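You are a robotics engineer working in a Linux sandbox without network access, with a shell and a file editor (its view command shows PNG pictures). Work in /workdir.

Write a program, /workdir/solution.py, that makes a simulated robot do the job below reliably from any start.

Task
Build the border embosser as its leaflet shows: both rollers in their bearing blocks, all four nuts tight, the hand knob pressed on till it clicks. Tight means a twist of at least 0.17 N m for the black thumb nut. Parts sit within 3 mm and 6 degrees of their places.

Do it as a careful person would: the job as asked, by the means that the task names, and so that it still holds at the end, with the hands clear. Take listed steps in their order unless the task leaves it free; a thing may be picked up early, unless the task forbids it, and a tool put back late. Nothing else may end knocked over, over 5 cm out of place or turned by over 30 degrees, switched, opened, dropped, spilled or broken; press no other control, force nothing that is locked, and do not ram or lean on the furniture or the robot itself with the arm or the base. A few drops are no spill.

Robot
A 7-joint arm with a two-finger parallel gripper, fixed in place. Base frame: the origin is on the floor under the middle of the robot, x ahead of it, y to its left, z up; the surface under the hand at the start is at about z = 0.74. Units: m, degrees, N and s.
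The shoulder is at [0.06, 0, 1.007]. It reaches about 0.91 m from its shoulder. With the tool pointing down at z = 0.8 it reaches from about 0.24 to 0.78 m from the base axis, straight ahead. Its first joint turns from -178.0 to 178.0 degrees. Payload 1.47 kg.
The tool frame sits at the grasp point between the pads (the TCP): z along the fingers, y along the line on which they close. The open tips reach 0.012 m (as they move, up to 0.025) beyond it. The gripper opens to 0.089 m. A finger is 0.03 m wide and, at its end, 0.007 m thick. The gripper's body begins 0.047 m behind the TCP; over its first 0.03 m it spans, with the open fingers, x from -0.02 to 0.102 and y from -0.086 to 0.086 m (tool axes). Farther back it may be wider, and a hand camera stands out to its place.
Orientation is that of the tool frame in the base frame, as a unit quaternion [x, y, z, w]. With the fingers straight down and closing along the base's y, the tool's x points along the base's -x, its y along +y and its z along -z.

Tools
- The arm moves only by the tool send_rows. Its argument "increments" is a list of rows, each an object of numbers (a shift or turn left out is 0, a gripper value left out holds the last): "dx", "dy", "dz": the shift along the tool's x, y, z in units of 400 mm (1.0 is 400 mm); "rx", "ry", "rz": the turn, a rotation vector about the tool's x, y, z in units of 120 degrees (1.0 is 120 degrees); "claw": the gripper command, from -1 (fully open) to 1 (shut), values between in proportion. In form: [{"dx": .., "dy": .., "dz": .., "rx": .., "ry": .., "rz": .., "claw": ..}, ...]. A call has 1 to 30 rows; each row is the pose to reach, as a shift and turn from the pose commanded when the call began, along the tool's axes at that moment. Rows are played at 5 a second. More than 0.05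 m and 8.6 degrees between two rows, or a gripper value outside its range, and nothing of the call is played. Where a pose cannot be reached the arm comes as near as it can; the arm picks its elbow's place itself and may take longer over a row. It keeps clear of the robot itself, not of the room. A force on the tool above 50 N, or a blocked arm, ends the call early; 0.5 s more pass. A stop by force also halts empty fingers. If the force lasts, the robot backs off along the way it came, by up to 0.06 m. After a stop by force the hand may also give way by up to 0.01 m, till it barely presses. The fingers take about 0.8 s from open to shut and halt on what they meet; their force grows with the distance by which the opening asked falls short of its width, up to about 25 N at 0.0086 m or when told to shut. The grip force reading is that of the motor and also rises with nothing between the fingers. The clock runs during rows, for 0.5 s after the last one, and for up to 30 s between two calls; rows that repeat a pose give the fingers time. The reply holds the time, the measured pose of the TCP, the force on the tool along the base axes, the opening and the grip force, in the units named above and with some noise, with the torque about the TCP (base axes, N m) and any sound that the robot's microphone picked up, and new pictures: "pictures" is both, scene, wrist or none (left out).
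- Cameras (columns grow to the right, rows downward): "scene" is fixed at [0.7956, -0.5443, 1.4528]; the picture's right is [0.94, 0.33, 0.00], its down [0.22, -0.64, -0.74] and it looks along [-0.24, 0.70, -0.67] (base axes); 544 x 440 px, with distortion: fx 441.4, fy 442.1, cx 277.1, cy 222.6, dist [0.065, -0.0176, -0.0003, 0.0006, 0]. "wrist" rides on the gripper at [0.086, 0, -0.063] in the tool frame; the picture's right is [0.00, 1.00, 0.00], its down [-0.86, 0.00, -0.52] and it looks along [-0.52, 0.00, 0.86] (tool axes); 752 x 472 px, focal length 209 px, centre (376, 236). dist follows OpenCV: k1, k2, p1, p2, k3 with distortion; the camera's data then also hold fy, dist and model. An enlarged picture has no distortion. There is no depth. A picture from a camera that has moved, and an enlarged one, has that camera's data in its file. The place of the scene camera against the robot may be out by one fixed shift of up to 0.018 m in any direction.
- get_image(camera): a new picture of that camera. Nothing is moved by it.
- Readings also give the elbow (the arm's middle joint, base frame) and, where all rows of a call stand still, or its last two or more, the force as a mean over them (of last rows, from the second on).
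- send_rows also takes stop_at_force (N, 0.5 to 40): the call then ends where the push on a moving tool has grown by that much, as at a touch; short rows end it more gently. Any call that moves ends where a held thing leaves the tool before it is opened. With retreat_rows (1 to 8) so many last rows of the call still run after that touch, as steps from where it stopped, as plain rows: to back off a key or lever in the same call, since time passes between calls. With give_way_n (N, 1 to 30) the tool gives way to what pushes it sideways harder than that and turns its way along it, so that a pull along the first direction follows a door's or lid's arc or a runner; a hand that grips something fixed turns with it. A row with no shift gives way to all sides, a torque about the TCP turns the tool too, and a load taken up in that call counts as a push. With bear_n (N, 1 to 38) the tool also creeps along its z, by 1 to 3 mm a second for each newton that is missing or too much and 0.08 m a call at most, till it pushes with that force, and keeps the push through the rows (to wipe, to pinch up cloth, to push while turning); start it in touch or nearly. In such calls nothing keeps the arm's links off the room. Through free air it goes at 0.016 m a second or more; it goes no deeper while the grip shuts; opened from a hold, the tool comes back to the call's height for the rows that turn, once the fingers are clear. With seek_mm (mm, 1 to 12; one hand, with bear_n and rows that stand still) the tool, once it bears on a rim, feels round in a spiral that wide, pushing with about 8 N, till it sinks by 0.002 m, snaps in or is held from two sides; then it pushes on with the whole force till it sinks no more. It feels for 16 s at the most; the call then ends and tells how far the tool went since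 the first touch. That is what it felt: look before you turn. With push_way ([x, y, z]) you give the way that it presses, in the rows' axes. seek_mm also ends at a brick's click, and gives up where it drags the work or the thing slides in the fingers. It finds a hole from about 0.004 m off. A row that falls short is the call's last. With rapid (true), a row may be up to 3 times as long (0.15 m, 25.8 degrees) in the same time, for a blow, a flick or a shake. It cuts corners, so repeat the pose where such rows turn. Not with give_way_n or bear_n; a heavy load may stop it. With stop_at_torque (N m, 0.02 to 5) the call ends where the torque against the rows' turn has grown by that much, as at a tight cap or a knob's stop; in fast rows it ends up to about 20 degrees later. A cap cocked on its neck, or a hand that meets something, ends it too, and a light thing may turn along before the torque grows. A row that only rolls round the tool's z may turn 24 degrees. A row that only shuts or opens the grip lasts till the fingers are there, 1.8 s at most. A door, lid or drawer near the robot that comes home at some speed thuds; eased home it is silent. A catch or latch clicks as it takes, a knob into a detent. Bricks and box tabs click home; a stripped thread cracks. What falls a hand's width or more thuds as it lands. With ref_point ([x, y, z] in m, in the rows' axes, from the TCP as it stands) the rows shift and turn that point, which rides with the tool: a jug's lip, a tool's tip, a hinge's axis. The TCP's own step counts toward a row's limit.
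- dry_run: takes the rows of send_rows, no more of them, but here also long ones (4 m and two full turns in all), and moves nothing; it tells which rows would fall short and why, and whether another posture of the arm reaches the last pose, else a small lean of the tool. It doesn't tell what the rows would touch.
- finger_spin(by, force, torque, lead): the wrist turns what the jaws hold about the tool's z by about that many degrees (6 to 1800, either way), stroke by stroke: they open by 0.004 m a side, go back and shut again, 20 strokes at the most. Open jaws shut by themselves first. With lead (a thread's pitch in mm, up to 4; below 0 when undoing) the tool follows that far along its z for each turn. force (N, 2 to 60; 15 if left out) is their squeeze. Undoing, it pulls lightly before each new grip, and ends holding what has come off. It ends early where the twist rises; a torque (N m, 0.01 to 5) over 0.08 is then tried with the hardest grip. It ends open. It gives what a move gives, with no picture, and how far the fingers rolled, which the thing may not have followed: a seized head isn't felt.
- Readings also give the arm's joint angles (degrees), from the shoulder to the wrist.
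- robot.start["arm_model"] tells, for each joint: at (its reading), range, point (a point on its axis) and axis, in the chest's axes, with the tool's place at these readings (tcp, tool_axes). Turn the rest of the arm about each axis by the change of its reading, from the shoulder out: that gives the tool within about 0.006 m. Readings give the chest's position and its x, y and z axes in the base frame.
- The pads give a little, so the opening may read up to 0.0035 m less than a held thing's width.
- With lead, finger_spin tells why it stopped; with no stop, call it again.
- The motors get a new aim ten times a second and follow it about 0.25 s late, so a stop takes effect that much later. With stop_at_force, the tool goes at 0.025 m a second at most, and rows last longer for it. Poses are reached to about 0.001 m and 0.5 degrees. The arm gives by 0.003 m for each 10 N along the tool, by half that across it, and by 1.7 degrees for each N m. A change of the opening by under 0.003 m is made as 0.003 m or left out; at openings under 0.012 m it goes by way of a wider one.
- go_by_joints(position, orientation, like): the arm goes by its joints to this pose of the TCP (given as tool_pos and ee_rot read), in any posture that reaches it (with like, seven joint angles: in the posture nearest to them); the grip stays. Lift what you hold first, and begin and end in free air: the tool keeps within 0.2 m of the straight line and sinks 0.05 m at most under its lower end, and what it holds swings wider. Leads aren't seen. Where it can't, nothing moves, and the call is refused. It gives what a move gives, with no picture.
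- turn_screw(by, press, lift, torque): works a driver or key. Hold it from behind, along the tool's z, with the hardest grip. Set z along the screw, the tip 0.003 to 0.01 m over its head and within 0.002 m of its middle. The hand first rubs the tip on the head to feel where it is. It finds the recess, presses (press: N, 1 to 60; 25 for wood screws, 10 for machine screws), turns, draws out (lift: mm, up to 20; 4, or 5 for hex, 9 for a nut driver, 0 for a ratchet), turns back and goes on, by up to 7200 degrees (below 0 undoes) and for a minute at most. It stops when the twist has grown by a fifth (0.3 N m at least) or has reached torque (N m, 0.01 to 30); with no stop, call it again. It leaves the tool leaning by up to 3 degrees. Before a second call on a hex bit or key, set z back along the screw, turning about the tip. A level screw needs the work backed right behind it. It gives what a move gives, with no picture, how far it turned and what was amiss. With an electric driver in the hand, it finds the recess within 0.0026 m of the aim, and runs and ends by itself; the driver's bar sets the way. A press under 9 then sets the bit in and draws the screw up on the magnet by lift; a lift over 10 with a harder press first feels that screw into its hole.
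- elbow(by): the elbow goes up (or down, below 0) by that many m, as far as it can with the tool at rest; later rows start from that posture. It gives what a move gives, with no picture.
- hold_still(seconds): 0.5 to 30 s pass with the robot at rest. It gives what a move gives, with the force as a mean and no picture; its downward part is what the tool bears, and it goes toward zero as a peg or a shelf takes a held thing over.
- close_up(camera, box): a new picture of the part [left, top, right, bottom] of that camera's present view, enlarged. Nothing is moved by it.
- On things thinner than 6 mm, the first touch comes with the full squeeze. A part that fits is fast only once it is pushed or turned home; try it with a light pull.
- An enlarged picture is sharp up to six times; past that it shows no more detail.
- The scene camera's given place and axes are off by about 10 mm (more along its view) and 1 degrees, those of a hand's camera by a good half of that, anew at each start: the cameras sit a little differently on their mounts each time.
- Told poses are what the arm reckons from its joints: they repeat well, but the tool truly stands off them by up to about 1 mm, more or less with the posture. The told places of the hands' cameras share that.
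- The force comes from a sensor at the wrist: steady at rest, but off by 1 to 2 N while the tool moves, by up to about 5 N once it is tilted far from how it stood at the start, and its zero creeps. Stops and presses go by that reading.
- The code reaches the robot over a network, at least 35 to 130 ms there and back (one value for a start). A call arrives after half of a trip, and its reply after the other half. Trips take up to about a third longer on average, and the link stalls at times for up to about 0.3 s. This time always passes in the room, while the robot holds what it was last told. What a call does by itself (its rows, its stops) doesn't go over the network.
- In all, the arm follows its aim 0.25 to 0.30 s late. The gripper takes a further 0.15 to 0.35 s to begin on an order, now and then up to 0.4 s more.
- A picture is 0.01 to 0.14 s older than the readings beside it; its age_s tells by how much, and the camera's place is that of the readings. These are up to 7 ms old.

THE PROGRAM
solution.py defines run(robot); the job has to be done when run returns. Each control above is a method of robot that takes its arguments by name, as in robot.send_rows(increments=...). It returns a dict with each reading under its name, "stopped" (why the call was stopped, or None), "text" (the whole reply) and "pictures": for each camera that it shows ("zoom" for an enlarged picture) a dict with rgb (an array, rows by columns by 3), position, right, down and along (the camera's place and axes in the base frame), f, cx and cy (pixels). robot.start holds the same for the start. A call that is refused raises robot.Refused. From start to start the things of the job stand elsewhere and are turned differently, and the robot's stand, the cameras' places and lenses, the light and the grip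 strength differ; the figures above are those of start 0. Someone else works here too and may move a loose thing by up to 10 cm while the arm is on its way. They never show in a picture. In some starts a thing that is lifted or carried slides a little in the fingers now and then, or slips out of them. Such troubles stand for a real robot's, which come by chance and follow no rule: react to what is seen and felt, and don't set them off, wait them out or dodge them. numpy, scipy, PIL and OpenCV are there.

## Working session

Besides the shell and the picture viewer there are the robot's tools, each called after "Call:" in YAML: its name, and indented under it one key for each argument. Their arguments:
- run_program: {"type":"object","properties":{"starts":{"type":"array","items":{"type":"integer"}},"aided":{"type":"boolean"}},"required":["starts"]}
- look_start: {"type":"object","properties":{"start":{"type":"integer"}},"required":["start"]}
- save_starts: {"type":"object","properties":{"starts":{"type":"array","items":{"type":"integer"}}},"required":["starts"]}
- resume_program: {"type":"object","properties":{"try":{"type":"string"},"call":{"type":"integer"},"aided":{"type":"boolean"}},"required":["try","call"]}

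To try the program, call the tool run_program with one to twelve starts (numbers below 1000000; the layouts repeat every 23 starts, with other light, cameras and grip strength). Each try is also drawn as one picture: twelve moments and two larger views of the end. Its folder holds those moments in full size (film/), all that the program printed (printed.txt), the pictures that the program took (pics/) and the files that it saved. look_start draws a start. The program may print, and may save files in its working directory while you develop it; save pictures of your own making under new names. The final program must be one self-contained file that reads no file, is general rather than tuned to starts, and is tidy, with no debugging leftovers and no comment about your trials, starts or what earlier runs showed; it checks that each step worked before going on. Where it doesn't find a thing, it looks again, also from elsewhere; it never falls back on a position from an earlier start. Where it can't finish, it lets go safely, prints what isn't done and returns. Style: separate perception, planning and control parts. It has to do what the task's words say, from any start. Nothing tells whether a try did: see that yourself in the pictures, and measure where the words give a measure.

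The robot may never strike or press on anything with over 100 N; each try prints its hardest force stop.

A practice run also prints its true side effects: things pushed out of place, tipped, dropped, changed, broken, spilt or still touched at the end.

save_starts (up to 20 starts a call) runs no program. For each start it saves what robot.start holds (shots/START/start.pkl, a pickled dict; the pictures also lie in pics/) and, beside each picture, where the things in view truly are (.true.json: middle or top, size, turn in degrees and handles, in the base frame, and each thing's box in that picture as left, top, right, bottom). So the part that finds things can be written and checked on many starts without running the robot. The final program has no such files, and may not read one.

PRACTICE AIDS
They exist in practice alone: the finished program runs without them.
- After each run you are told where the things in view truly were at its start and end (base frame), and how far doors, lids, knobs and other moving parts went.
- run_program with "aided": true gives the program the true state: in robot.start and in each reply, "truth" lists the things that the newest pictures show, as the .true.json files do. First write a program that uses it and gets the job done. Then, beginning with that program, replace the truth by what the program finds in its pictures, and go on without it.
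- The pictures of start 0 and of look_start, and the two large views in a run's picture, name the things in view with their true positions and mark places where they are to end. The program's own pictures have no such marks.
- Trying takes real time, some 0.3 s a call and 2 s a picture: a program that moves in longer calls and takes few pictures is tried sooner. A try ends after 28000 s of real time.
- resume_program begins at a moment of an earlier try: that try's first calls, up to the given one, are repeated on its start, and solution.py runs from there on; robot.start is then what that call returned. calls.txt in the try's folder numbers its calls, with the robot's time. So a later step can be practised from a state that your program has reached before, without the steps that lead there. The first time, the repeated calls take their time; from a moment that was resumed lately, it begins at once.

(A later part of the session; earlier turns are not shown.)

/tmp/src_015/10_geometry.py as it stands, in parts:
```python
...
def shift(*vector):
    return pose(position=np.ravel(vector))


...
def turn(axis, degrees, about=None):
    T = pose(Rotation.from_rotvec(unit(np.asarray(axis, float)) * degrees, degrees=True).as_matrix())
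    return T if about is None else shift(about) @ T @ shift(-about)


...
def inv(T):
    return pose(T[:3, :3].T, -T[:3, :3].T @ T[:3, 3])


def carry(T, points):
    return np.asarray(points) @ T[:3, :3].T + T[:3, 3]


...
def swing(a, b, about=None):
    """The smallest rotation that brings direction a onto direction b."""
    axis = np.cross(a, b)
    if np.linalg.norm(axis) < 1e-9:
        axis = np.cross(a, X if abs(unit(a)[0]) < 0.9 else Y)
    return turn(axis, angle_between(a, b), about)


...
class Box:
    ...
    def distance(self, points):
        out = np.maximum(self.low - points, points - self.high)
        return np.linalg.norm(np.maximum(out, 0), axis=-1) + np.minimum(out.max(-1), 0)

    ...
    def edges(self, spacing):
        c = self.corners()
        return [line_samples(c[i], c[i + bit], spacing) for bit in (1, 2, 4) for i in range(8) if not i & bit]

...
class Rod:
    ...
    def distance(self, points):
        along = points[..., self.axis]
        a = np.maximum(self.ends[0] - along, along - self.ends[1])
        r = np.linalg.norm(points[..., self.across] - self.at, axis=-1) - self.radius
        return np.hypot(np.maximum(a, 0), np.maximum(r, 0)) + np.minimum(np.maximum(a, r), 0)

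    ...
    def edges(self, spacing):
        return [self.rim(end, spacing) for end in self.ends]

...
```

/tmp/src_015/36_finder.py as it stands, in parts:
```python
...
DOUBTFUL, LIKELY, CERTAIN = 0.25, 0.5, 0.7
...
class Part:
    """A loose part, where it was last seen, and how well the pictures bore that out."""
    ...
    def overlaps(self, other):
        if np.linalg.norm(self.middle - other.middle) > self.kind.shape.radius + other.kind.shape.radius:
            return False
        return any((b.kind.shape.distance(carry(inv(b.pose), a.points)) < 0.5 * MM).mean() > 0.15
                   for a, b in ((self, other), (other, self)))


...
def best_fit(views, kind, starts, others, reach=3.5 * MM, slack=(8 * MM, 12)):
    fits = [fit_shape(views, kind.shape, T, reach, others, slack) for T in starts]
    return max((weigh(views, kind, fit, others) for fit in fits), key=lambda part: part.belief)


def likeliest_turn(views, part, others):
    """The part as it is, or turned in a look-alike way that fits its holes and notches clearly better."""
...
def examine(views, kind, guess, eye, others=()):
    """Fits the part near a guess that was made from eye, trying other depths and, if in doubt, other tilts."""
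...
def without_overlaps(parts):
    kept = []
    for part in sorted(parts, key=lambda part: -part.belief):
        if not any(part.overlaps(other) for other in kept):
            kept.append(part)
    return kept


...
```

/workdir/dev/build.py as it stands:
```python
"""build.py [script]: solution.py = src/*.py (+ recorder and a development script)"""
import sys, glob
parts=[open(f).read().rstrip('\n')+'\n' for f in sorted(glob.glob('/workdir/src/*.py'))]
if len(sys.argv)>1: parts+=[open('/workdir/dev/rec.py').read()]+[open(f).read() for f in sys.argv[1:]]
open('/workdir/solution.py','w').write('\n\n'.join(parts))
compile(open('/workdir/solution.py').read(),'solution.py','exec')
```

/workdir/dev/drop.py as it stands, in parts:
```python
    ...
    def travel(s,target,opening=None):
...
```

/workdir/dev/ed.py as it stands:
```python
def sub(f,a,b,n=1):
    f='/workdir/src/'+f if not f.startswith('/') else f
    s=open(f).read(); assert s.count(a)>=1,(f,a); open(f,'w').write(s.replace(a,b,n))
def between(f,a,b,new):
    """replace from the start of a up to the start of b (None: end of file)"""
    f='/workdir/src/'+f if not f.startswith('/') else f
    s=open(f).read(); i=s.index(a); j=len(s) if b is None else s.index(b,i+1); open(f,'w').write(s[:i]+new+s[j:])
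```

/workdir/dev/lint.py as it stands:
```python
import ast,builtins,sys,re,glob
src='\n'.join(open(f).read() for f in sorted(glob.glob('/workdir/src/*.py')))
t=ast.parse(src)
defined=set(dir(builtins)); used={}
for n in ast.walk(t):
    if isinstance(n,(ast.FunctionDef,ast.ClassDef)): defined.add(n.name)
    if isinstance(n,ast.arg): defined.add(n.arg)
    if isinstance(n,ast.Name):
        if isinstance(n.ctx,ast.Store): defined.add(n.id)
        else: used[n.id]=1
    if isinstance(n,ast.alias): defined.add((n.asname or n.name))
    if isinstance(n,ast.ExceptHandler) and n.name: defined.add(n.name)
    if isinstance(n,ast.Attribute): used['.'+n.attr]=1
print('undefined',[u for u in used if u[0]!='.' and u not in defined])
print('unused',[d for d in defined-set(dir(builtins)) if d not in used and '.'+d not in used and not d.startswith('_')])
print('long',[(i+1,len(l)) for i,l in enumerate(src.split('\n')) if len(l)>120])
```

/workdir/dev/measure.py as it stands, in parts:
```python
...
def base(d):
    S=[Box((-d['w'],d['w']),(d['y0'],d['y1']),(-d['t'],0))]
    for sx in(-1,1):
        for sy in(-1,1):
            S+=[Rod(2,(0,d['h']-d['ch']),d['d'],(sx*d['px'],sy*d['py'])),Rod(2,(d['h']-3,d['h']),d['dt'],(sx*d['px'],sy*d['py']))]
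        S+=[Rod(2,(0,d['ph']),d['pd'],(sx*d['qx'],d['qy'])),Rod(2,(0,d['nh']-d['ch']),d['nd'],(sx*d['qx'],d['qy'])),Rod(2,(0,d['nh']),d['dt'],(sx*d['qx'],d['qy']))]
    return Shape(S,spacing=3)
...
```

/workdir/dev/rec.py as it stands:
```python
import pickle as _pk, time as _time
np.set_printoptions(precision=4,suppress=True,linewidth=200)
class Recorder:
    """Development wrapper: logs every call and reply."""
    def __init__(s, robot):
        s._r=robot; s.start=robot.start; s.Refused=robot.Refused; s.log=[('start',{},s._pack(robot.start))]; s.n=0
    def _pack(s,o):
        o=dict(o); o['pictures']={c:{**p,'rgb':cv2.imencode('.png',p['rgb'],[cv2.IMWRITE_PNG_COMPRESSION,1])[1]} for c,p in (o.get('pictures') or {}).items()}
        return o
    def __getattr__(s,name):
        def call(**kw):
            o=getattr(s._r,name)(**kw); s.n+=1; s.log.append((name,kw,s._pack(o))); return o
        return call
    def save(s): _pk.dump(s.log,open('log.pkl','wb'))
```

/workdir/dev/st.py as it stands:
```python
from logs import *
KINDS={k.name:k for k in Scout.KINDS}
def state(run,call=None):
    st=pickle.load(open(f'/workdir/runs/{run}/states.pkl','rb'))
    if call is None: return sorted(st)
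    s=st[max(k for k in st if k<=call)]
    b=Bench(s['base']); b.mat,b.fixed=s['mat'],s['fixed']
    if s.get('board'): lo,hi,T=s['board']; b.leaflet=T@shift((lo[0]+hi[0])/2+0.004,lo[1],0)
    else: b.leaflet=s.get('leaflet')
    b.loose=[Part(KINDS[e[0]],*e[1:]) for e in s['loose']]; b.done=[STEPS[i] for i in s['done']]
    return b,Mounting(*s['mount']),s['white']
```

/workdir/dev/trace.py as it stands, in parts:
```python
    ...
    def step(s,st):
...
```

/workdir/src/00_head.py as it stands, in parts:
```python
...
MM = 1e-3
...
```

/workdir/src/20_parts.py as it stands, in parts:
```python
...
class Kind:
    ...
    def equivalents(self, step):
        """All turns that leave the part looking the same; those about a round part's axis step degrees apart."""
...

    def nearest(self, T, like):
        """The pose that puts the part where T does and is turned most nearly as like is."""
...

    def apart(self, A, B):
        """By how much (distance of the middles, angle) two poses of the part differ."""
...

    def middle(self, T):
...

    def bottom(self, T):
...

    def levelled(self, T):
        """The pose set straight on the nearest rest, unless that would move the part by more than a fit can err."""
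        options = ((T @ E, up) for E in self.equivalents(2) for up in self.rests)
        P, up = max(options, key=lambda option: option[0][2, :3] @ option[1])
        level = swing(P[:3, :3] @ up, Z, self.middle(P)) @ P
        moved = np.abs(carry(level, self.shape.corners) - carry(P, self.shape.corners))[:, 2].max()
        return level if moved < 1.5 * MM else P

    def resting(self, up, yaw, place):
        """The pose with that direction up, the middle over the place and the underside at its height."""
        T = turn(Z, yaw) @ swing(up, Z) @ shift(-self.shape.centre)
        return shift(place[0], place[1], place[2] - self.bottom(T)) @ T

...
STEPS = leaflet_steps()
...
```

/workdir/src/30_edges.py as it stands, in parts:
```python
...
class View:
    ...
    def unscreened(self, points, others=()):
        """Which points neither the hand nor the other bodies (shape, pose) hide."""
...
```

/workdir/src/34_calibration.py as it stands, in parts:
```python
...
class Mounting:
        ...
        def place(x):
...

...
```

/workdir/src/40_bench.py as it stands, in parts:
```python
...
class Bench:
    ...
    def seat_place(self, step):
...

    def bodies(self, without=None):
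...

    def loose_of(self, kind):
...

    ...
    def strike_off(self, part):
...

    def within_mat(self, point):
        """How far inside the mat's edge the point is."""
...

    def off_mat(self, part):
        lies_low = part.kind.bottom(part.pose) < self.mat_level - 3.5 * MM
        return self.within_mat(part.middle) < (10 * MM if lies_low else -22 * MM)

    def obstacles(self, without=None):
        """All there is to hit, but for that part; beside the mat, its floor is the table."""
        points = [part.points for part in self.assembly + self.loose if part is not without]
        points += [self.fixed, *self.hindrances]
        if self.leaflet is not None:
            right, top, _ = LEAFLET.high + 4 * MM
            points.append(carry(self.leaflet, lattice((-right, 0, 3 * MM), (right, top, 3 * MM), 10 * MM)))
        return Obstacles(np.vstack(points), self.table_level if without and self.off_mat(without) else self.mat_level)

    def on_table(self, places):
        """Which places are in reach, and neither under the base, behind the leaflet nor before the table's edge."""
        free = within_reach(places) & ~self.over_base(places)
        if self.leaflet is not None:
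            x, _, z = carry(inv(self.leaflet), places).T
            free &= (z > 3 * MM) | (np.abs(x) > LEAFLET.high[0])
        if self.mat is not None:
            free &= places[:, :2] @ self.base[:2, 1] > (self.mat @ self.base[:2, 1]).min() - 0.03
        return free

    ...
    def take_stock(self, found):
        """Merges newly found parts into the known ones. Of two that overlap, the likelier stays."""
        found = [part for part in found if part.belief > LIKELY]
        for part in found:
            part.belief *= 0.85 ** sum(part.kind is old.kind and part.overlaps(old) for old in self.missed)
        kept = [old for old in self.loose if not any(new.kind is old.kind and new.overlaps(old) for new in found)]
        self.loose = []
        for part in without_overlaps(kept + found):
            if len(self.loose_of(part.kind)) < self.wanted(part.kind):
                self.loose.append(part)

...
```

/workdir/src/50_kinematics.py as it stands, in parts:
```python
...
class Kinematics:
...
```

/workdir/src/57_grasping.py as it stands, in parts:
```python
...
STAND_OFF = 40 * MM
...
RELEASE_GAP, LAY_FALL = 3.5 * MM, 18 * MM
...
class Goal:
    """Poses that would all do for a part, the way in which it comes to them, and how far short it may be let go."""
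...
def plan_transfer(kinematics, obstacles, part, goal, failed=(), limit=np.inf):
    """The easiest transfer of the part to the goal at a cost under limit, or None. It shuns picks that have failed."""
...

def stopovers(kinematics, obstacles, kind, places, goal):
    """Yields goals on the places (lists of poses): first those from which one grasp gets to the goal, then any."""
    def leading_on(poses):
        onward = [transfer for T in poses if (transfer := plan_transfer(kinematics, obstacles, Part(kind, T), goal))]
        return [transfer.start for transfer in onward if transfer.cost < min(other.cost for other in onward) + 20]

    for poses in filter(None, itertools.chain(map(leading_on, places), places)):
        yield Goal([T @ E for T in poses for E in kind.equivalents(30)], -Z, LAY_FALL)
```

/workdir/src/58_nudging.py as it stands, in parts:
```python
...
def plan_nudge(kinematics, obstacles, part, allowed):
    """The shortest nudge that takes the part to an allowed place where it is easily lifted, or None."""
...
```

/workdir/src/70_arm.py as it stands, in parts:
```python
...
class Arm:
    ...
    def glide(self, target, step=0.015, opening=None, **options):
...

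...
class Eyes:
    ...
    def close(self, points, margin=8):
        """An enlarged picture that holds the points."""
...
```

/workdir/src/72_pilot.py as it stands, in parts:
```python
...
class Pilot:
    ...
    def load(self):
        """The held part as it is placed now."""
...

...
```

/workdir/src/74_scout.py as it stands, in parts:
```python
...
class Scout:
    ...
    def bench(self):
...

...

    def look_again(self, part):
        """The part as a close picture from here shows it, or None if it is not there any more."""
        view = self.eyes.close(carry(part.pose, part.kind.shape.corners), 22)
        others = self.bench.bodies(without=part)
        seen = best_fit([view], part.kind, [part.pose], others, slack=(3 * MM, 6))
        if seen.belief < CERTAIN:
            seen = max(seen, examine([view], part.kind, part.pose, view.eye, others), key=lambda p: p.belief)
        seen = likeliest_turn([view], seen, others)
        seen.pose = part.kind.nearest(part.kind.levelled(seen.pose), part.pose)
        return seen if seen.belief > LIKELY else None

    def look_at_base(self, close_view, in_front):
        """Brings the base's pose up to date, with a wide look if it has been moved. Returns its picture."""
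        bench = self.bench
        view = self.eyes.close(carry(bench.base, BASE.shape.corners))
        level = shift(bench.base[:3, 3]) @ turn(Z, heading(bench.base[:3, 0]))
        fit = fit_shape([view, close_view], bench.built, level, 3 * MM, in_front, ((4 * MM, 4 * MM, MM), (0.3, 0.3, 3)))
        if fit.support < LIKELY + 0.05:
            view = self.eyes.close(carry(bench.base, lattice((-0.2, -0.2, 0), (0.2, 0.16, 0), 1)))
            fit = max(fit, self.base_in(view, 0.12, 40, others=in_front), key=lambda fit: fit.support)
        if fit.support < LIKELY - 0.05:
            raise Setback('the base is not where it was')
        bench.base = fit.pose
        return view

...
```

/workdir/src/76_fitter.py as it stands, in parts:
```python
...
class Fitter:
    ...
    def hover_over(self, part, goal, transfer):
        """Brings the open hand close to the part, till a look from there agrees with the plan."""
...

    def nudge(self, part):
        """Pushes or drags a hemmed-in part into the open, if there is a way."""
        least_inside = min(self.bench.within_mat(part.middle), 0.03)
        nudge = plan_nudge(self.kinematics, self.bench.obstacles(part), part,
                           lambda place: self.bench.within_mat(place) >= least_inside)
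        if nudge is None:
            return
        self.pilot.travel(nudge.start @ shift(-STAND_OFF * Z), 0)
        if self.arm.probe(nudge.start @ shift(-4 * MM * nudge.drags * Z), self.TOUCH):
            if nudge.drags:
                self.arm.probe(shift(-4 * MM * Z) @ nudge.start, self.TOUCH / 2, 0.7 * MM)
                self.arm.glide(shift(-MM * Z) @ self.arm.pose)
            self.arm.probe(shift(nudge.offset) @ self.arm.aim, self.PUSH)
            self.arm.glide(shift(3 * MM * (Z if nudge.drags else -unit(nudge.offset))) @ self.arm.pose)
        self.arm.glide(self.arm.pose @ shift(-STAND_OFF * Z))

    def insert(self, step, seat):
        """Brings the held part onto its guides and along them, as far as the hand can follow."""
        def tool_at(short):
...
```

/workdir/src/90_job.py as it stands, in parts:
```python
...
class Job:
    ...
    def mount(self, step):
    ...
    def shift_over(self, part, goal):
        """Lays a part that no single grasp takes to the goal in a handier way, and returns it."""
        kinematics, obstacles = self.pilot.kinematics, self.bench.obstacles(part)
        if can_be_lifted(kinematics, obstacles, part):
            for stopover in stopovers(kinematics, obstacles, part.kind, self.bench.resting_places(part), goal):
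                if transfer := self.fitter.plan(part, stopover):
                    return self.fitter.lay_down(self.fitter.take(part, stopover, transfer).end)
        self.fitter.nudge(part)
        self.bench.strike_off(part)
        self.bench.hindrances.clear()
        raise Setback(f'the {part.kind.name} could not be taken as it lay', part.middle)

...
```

View /workdir/view/a.png

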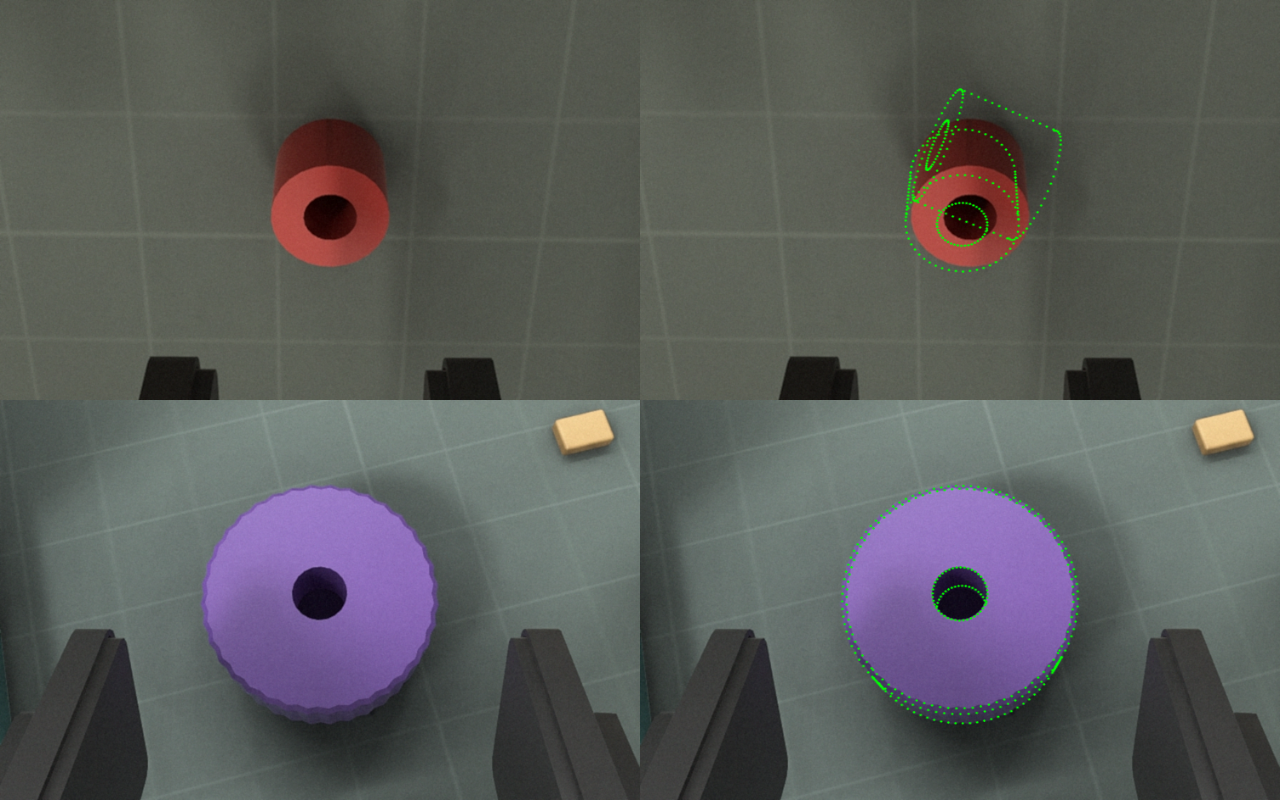

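```bash
cd /workdir && cat > /tmp/e.py <<'E'
import sys; sys.path.insert(0,'/workdir/dev')
from ed import *
sub('40_bench.py','''        kept = [old for old in self.loose if not any(new.kind is old.kind and new.overlaps(old) for new in found)]
        self.loose = []
        for part in without_overlaps(kept + found):
''','''        candidates, self.loose = without_overlaps(self.loose + found), []
        for part in candidates:
''')
sub('40_bench.py','''        """Which places are in reach, and neither under the base, behind the leaflet nor before the table's edge."""''','''        """Which places are in reach, and neither under the base, behind the leaflet nor past the table's edges."""''')
sub('40_bench.py','''            free &= places[:, :2] @ self.base[:2, 1] > (self.mat @ self.base[:2, 1]).min() - 0.03
''','''            depths, edges = places[:, :2] @ self.base[:2, 1], self.mat @ self.base[:2, 1]
            free &= (depths > edges.min() - 0.03) & (depths < edges.max() + 0.18)
''')
between('74_scout.py','    def look_again(','    def look_at_base(','''    def look_again(self, part):
        """The part as a close picture from here shows it, or None if it is not there any more.

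        One picture tells little about a small tilt, so a part that has lain level is rather taken to do so still.
        """
        kind, others = part.kind, self.bench.bodies(without=part)
        view = self.eyes.close(carry(part.pose, kind.shape.corners), 22)
        if view.unscreened(part.points, others).mean() < 0.4:
            return part
        seen = best_fit([view], kind, [part.pose], others, slack=(3 * MM, 6))
        if seen.belief < CERTAIN:
            seen = max(seen, examine([view], kind, part.pose, view.eye, others), key=lambda p: p.belief)
        seen = likeliest_turn([view], seen, others)
        seen.pose = kind.nearest(kind.levelled(seen.pose, (2.5 if kind.lies_level(part.pose) else 1.5) * MM), part.pose)
        return seen if seen.belief > LIKELY else None

''')
between('20_parts.py','    def levelled(','    def resting(','''    def levelled(self, T, within=1.5 * MM):
        """The pose set straight on the nearest rest, unless that would move the part by more than a fit can err."""
        options = ((T @ E, up) for E in self.equivalents(2) for up in self.rests)
        P, up = max(options, key=lambda option: option[0][2, :3] @ option[1])
        level = swing(P[:3, :3] @ up, Z, self.middle(P)) @ P
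        moved = np.abs(carry(level, self.shape.corners) - carry(P, self.shape.corners))[:, 2].max()
        return level if moved < within else P

    def lies_level(self, T):
        return self.apart(self.levelled(T, np.inf), T)[1] < 1

''')
between('57_grasping.py','def stopovers(',None,'''def stopovers(kinematics, obstacles, kind, places, goal):
    """Yields goals on the places (lists of poses): those that are one grasp from the goal, then two, then any."""
    def laid_on(poses):
        return Goal([T @ E for T in poses for E in kind.equivalents(30)], -Z, LAY_FALL)

    def leading_on(poses):
        onward = [transfer for T in poses if (transfer := plan_transfer(kinematics, obstacles, Part(kind, T), goal))]
        return [transfer.start for transfer in onward if transfer.cost < min(other.cost for other in onward) + 20]

    for _ in range(2):
        handy = []
        for poses in filter(None, map(leading_on, places)):
            handy += poses
            yield laid_on(poses)
        if not handy:
            break
        goal = laid_on(handy)
    yield from map(laid_on, places)
''')
between('76_fitter.py','    def nudge(','        self.pilot.travel(nudge.start','''    def nudge(self, part):
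        """Pushes or drags a hemmed-in part into the open. False if there is no way."""
        least_inside = min(self.bench.within_mat(part.middle), 0.03)
        nudge = plan_nudge(self.kinematics, self.bench.obstacles(part), part,
                           lambda place: self.bench.within_mat(place) >= least_inside)
        if nudge is None:
            return False
''')
sub('76_fitter.py','''        self.arm.glide(self.arm.pose @ shift(-STAND_OFF * Z))

    def insert''','''        self.arm.glide(self.arm.pose @ shift(-STAND_OFF * Z))
        return True

    def insert''')
sub('90_job.py','''        self.fitter.nudge(part)
        self.bench.strike_off(part)
''','''        if self.fitter.nudge(part):
            self.bench.loose.remove(part)
        else:
            self.bench.strike_off(part)
''')
E
python3 /tmp/e.py; python3 dev/build.py; python3 dev/lint.py; grep -n "def unscreened" -A14 src/30_edges.py; sed -n 135,245p src/20_parts.py
```

```text
undefined []
unused ['run']
long []
49:    def unscreened(self, points, others=()):
50-        """Which points neither the hand nor the other bodies (shape, pose) hide."""
51-        free = np.ones(len(points), bool)
52-        for shape, T in [*self.screens, *others]:
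53-            back = inv(T)
54-            free &= ~shape.hides(carry(back, self.eye), carry(back, points), 0.8 * MM)
55-        return free
56-
57-
58-def sample(image, pixels):
59-    flat = pixels.reshape(len(pixels), -1, 2).astype(np.float32)
60-    values = cv2.remap(image, flat[..., 0], flat[..., 1], cv2.INTER_LINEAR, borderMode=cv2.BORDER_REPLICATE)
61-    return values.reshape(pixels.shape[:-1] + image.shape[2:])
62-
63-
                  [Rod(2, (0.2, 3.8), 7.4, (s * PIN_X, 0)) for s in SIDES])
    pinches = holds(X, 60, [(0, y, 11) for y in (0, -20.5, 20.5)])
    return Kind('feed plate', 'silver', shape, pinches, [Z], [Z])


def bridge_kind():
    feet = [Box((s * 51, s * 68.85), (-38.85, 38.85), (0.3, BRIDGE_FOOT - 0.1)) for s in SIDES]
    shape = Shape([Box((-51.5, 51.5), (-12, 12), (1.5, BRIDGE_HEIGHT - 1.3))] + feet,
                  [Rod(2, (0.3, BRIDGE_FOOT - 0.1), 7.45, at) for at in POSTS])
    pinches = holds(Y, 24, [(x, 0, 11.5) for x in (0, -12, 12, -24, 24)])
    return Kind('bridge', 'white', shape, pinches, [Z, -Z], [Z], look_alikes=[turn(X, 180, shape.centre)])


def spacer_kind():
    ends = (0.1, SPACER_HEIGHT - 0.05)
    shape = Shape([Rod(2, ends, 15.6)], [Rod(2, ends, 6.95)], spacing=1)
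    return Kind('spacer', 'red', shape, holds(Y, 16, [(0, 0, 11), (0, 0, 7)]), [Z, X], [X], Z)


def nut_kind():
    shape = Shape([Rod(2, (6.05, NUT_HEIGHT - 1.2), 24.6), Rod(2, (7, NUT_HEIGHT), 22.65), Rod(2, (0, 7), 14)],
                  [Rod(2, (0, NUT_HEIGHT), 6.5)], spacing=1, rough=0.25)
    on_rim_and_collar = unit(np.array([-6.05, 0, 5.3]))
    return Kind('thumb nut', 'black', shape, holds(Y, 25, [(0, 0, 11.5), (0, 0, 8.5)]), [Z, on_rim_and_collar, X, -Z],
                axis=Z, usual_rests=2, look_alikes=[turn(X, 180, 10 * MM * Z)])


def knob_kind():
    shape = Shape([Rod(0, (0.7, KNOB_LENGTH - 0.7), 45.6), Rod(0, (0, KNOB_LENGTH), 43.7)],
                  [Rod(0, (0, KNOB_BORE), 10.6)], spacing=1.5, rough=0.35)
    return Kind('hand knob', 'purple', shape, holds(Y, 46, [(KNOB_LENGTH / 2, 0, 0)]), [Z, X, -X], axis=X,
                look_alikes=[turn(Z, 180, shape.centre)])


def leaflet_shape():
    """The leaflet on its stand, with the frames of its pictures: x along its foot, y up its slope, z out of it."""
    frames = [Box((x, x + 79), (y, y + 86.5), (0, 0.4)) for x in np.arange(-200, 200, 80.2) for y in (101.5, 189.5)]
    return Shape([Box((-210, 210), (7, 307), (-3, 0)), Box((-200, 200), (14, 100.5), (0, 0.4))] + frames,
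                 spacing=8, rough=1.0)


BASE, LEAFLET = base_kind(), leaflet_shape()
BLACK_BLOCK = block_kind('black bearing block', 'black', BLACK_HEIGHT, [BLACK_HEIGHT])
WHITE_BLOCK = block_kind('white bearing block', 'white', WHITE_HEIGHT, [0, WHITE_HEIGHT])
BLUE_BLOCK = block_kind('blue bearing block', 'blue', BLUE_HEIGHT, [0])
RUBBER_ROLLER = roller_kind('rubber roller', 'black', [Rod(0, (-49, 49), 29.85)], SHORT_SHAFT)
GOLD_ROLLER = roller_kind('gold roller', 'gold', [Rod(0, (-48.9, 48.9), 30), Rod(0, (-49.7, 49.7), 27.8)], LONG_SHAFT)
FEED_PLATE, BRIDGE, SPACER, NUT, KNOB = feed_plate_kind(), bridge_kind(), spacer_kind(), nut_kind(), knob_kind()


@dataclass(frozen=True, eq=False)
class Step:
    """A part of the leaflet's list, with its seat in the base's frame and the way it moves to get there."""
    kind: Kind
    seat: np.ndarray
    entry: float            # how far before the seat it meets what guides it
    fall: float = 0.0       # how far it may slide home by itself, where the hand has no room to follow
    way: np.ndarray = field(default_factory=lambda: -Z)

    @property
    def lead_in(self):
        """The shift from the seat to where the part hangs before its guides, clear above the posts."""
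        before = -(self.entry + 3 * MM) * self.way
        return np.r_[before[:2], (POST_TOP + 8) * MM - self.kind.bottom(self.seat)]

    def short_of_seat(self, T):
        """How far a part at T, in the base's frame, still has to go."""
        return (self.kind.middle(self.seat) - self.kind.middle(T)) @ self.way


def leaflet_steps():
    def onto_posts(kind, places, level, fall):
        return [Step(kind, shift_mm(x, y, level), (POST_TOP - level) * MM, fall * MM) for x, y in places]

    def into_notches(kind, level):
        return [Step(kind, shift_mm(0, 0, level - AXLE_PLAY), 12 * MM)]

    ends = [(s * POST_X, 0) for s in SIDES]
    return (onto_posts(BLACK_BLOCK, ends, 0, 30) + into_notches(RUBBER_ROLLER, WHITE_LEVEL)
            + [Step(FEED_PLATE, shift_mm(0, PIN_Y, PILLAR_TOP), (PIN_TOP - PILLAR_TOP) * MM)]
            + onto_posts(WHITE_BLOCK, ends, WHITE_LEVEL, 20) + into_notches(GOLD_ROLLER, BLUE_LEVEL)
            + onto_posts(BLUE_BLOCK, ends, BLUE_LEVEL, 20) + onto_posts(SPACER, POSTS, SPACER_LEVEL, 15)
            + onto_posts(BRIDGE, [(0, 0)], BRIDGE_LEVEL, 5) + onto_posts(NUT, POSTS, NUT_LEVEL, 6)
            + [Step(KNOB, shift_mm(LONG_SHAFT - KNOB_BORE, 0, BLUE_LEVEL - AXLE_PLAY), KNOB_BORE * MM, way=-X)])


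STEPS = leaflet_steps()
NUT_STEPS = [step for step in STEPS if step.kind is NUT]
FULL_OPENING = 0.0889


def fingertip_reach(opening):
    """How far the fingertips stand beyond the TCP; they swing on 55 mm links."""
    return np.sqrt((55 * MM) ** 2 - (opening / 2 - 9 * MM) ** 2) - 30 * MM


def finger_solids(opening):
    """The fingers and their links, in the tool frame."""
    half, tip = opening / 2 / MM, fingertip_reach(opening) / MM
    return [solid for s in SIDES for solid in (
        Box((-15, 15), (s * half, s * (half + 7.5)), (tip - 40, tip)),
        Box((-9, 9), (s * (half + 4), s * (half + 13)), (tip - 40, tip - 8)),
        Box((-15, 15), (s * (half + 3), s * (half + 19)), (tip - 54, tip - 36)),
        Box((-9, 9), (s * 12, s * (half + 36)), (-95, tip - 50)),
        Box((-9, 9), (s * 12, s * min(half + 52, 87)), (-95, tip - 62)))]


PALM_SOLIDS = [Box((-20, 20), (-40, 40), (-77, -47)), Box((-27, 27), (-51, 51), (-77, -50)),
               Box((-40, 40), (-54, 54), (-260, -77)), Box((-62, -20), (-17, 17), (-126, -82))]
CAMERA_SOLIDS = [Box((20, 104), (-17, 17), (-110, -47)), Box((20, 70), (-17, 17), (-170, -110))]
```

```bash
cd /workdir && cat > /tmp/e.py <<'E'
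import sys; sys.path.insert(0,'/workdir/dev')
from ed import *
between('40_bench.py','    def off_mat(','    def obstacles(','''    def floor_under(self, part):
        lies_low = part.kind.bottom(part.pose) < self.mat_level - 3.5 * MM
        beside_mat = self.within_mat(part.middle) < (10 * MM if lies_low else -22 * MM)
        return self.table_level if beside_mat else self.mat_level

    def lift_onto_floor(self, part):
        """Raises a level part that a fit has put a little into what it lies on."""
        sunk = self.floor_under(part) - part.kind.bottom(part.pose)
        if 0 < sunk < 3 * MM and part.kind.lies_level(part.pose):
            part.pose = shift(sunk * Z) @ part.pose

''')
sub('40_bench.py','self.table_level if without and self.off_mat(without) else self.mat_level)','self.floor_under(without) if without else self.mat_level)')
sub('74_scout.py','''        return seen if seen.belief > LIKELY else None

    def look_at_base''','''        self.bench.lift_onto_floor(seen)
        return seen if seen.belief > LIKELY else None

    def look_at_base''')
E
python3 /tmp/e.py; grep -n off_mat src/*.py; python3 dev/build.py; python3 dev/lint.py
cat > dev/t10.py <<'E'
"""Monte Carlo of mount() with noisy looks: a part lands in an unusual way on the mat"""
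from st import *
import time,sys,collections,glob
rng=np.random.default_rng(int(sys.argv[1])); T_END=time.time()+float(sys.argv[2]); STEPSET=eval(sys.argv[3]) if len(sys.argv)>3 else [0,1,1,4,5,7,8,9,12,14,17,18]
runs=sorted(d.split('/')[-2] for d in glob.glob('/workdir/runs/*/states.pkl') if d.split('/')[-2][:3] in('017','022'))
class Done(Exception): pass
def jitter(kind,T,xy,z,yaw): return shift(*rng.normal(0,[xy,xy,z])*MM)@turn(Z,rng.normal(0,yaw),kind.middle(T))@T
tally=collections.Counter()
while time.time()<T_END:
    r=runs[rng.integers(len(runs))]; st=pickle.load(open(f'/workdir/runs/{r}/states.pkl','rb')); want=rng.choice(STEPSET)
    c=next((k for k in sorted(st) if len(st[k]['done'])==want),None)
    if c is None: continue
    K=Kinematics(next(v['start'] for v in st.values() if v['start'])); b,m,w=state(r,c); step=STEPS[want]; kind=step.kind
    if not b.loose_of(kind) or b.mat is None: continue
    part=b.loose_of(kind)[0]; obs=b.obstacles(part); B0=b.base
    for _ in range(300):
        s=rng.uniform(0,.85); place=part.middle*(1-s)+s*b.seat_place(step)+rng.normal(0,.03,3); ri=rng.integers(1,len(kind.rests))
        place[2]=b.mat_level if b.within_mat(place)>-0.005 else b.table_level
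        T=kind.resting(kind.rests[ri],rng.uniform(0,360),place); q=Part(kind,T); room=kind.shape.distance(carry(inv(T),obs.points)).min()
        if room>0 and b.on_table(q.points).all(): break
    b.loose=[p for p in b.loose if p.kind is not kind or p is not part]; others=b.loose_of(kind)
    part=Part(kind,jitter(kind,T,.5,1.2,.5),.8); b.loose.append(part); true={'T':T}; log=[]
    b.loose_of=lambda k:[p for p in b.loose if p.kind is k and p not in others]
    class Arm_: opening=0; heard=''
    class P: bench=b; kinematics=K; arm=Arm_(); held=None; travel=staticmethod(lambda *a:None)
    class S:
        def search(k,near):
            if not b.loose_of(kind): b.loose.append(Part(kind,jitter(kind,true['T'],.5,1.2,.5),.8))
        def look_again(p):
            q=Part(kind,kind.nearest(jitter(kind,true['T'],.4,.8,.3),p.pose),.85); b.lift_onto_floor(q); return q
    job=Job.__new__(Job); job.pilot=P; job.scout=S; job.astray=None; f=job.fitter=Fitter(P,S)
    def take(p,g,t):
        f.failed_picks.append(t.pick); t=f.hover_over(p,g,t); b.loose.remove(p); f.failed_picks=[]; log.append('%.0f'%t.cost); return t
    def lay(end):
        true['T']=jitter(kind,end,1,0,2); b.loose.append(Part(kind,end,.5)); log.append('lay%d'%np.argmax([max((end@E)[2,:3]@u for E in kind.equivalents(5)) for u in kind.rests])); return b.loose[-1]
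    def nudge(p):
        li=min(b.within_mat(p.middle),0.03); o=plan_nudge(K,b.obstacles(p),p,lambda x:b.within_mat(x)>=li)
        log.append('nudge' if o else 'NONUDGE')
        if o: true['T']=shift(o.offset)@true['T']
        return bool(o)
    def ins(*a): raise Done
    f.take,f.lay_down,f.nudge,f.insert=take,lay,nudge,ins
    t0=time.time(); ok=False
    for n in range(1,8):
        b.base=shift(0,0,rng.normal(0,.35*MM))@B0
        try: job.mount(step)
        except Done: ok=True; break
        except Setback as e: log.append('|'+str(e)[:7]+'|')
    tally[n if ok else 'FAIL']+=1
    print(r,want,kind.name[:11],'rest',ri,(carry(inv(B0),kind.middle(T))[:2]*1000).round(),'room %.0f'%(room*1000),'OK' if ok else 'FAIL',n,' '.join(log),'%.0fs'%(time.time()-t0),flush=True)
print(tally)
E
cd dev; export OMP_NUM_THREADS=1; (timeout 570 python3 t10.py 1 450 > /tmp/s0.txt 2>&1 &  timeout 570 python3 t10.py 2 450 > /tmp/s1.txt 2>&1; wait); cat /tmp/s0.txt /tmp/s1.txt | cut -c1-200
```

```text
undefined []
unused ['run']
long []
017_start18 8 blue bearin rest 1 [68. 81.] room 14 OK 1 62 lay1 120 17s
017_start16 18 hand knob rest 1 [145. -68.] room 38 OK 1 63 2s
022_start23 8 blue bearin rest 2 [-98. 100.] room 15 OK 2 19 lay2 |no sing| 96 lay1 114 189s
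017_start18 18 hand knob rest 1 [  28. -161.] room 2 OK 1 58 1s
017_start11 1 black beari rest 2 [-278.   -4.] room 4 OK 1 142 lay1 111 12s
022_start30 12 spacer rest 1 [ 271. -127.] room 15 OK 1 100 1s
022_start24 17 thumb nut rest 3 [276. -41.] room 2 OK 1 71 lay2 58 19s
017_start14 1 black beari rest 1 [-242.  -90.] room 2 OK 1 51 lay1 113 15s
022_start24 8 blue bearin rest 1 [-168.  110.] room 19 OK 1 112 2s
017_start14 5 white beari rest 1 [-321.  -53.] room 46 OK 1 101 1s
022_start30 1 black beari rest 2 [-223.  -20.] room 6 OK 2 nudge |the bla| 92 lay1 126 18s
022_start29 17 thumb nut rest 1 [216. -79.] room 29 OK 1 32 1s
017_start18 9 spacer rest 1 [105. -84.] room 13 OK 1 101 1s
022_start27 8 blue bearin rest 1 [-190.  -82.] room 51 OK 1 102 1s
017_start20 1 black beari rest 1 [-113.  -20.] room 7 OK 1 102 lay0 16 7s
022_start23 14 thumb nut rest 2 [ 186. -231.] room 26 OK 1 72 2s
022_start30 4 white beari rest 1 [-253.  -73.] room 25 OK 1 105 1s
017_start15 4 white beari rest 1 [-182.  -43.] room 29 OK 1 144 1s
017_start21 1 black beari rest 2 [-353.  -38.] room 52 OK 1 148 lay1 110 16s
017_start20 9 spacer rest 1 [175. -80.] room 41 OK 1 73 2s
017_start21 1 black beari rest 1 [-141.  -22.] room 17 OK 1 125 0s
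017_start20 4 white beari rest 1 [-139.  -12.] room 10 OK 1 102 1s
017_start14 5 white beari rest 1 [-250.  -34.] room 26 OK 1 98 3s
017_start13 17 thumb nut rest 2 [ 263. -121.] room 116 OK 1 55 0s
017_start20 1 black beari rest 1 [-341. -144.] room 8 OK 1 147 lay0 16 4s
022_start30 8 blue bearin rest 1 [-155.  -73.] room 45 OK 1 32 lay1 118 14s
022_start27 9 spacer rest 1 [  68. -119.] room 23 OK 1 114 12s
017_start16 17 thumb nut rest 3 [194. -55.] room 29 OK 1 76 lay2 51 18s
017_start18 14 thumb nut rest 3 [ 462. -179.] room 147 OK 1 68 lay2 63 27s
022_start25 0 black beari rest 2 [-367.  -32.] room 39 OK 1 89 lay1 116 13s
022_start27 4 white beari rest 1 [-295.  -99.] room 25 OK 1 102 1s
017_start15 17 thumb nut rest 1 [ 142. -112.] room 53 OK 1 28 0s
017_start14 17 thumb nut rest 3 [149. -26.] room 53 OK 1 71 lay2 59 30s
022_start23 9 spacer rest 1 [ 319. -238.] room 72 OK 1 70 4s
022_start24 1 black beari rest 1 [-372. -134.] room 8 OK 1 139 2s
017_start10 17 thumb nut rest 1 [ 193. -130.] room 88 OK 1 33 1s
017_start16 12 spacer rest 1 [ 115. -112.] room 33 OK 1 77 5s
022_start30 1 black beari rest 2 [-315.   21.] room 7 OK 1 94 lay1 123 14s
Counter({1: 36, 2: 2})
022_start27 4 white beari rest 1 [-188. -121.] room 2 OK 1 99 1s
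017_start14 9 spacer rest 1 [ 114. -116.] room 36 OK 1 92 5s
017_start18 5 white beari rest 1 [-164.   50.] room 40 OK 1 101 0s
017_start17 1 black beari rest 2 [-169.  -45.] room 12 OK 1 90 lay1 121 16s
022_start26 8 blue bearin rest 2 [18. 61.] room 6 OK 3 nudge |the blu| 41 lay2 |no sing| 103 lay1 115 65s
017_start15 1 black beari rest 2 [-313.  -64.] room 2 OK 2 nudge |the bla| 100 lay1 118 20s
017_start17 8 blue bearin rest 1 [-91.  52.] room 0 OK 1 42 lay1 103 13s
017_start14 1 black beari rest 2 [-387.  -96.] room 26 OK 1 87 lay1 103 15s
017_start15 1 black beari rest 2 [-317.  -83.] room 7 OK 1 97 lay1 120 18s
017_start14 5 white beari rest 1 [-233.  -20.] room 7 OK 1 111 5s
022_start30 12 spacer rest 1 [ 371. -137.] room 28 OK 1 70 2s
017_start13 8 blue bearin rest 1 [-121.  107.] room 33 OK 1 115 1s
017_start15 8 blue bearin rest 1 [  33. -155.] room 13 OK 1 119 1s
017_start18 1 black beari rest 1 [-159.   -9.] room 44 OK 1 32 lay1 123 15s
022_start30 4 white beari rest 1 [-141.  -61.] room 1 OK 1 101 2s
017_start20 1 black beari rest 2 [-243.  -62.] room 7 OK 2 91 lay1 |no sing| 110 lay0 16 74s
022_start29 0 black beari rest 2 [-404.  -74.] room 4 OK 2 37 lay2 |no sing| 86 lay1 109 70s
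017_start16 14 thumb nut rest 2 [ 279. -139.] room 48 OK 1 64 2s
022_start27 8 blue bearin rest 1 [-132.  -12.] room 9 OK 1 33 lay1 108 13s
017_start14 7 blue bearin rest 2 [-166.  -15.] room 9 OK 1 181 lay1 110 16s
017_start21 5 white beari rest 1 [-262.  -92.] room 25 OK 1 101 2s
017_start11 17 thumb nut rest 3 [240. -76.] room 30 OK 1 70 lay2 69 50s
022_start26 14 thumb nut rest 2 [ 348. -129.] room 60 OK 1 63 3s
022_start24 7 blue bearin rest 1 [-156.   19.] room 25 OK 1 97 2s
022_start28 12 spacer rest 1 [301. -89.] room 63 OK 1 71 2s
017_start20 1 black beari rest 1 [-318.  -75.] room 1 OK 2 33 lay1 |no sing| 104 lay0 16 63s
Counter({1: 21, 2: 4, 3: 1})
```

```bash
cd /workdir && python3 dev/build.py dev/trace.py
```

```text
(no output)
```

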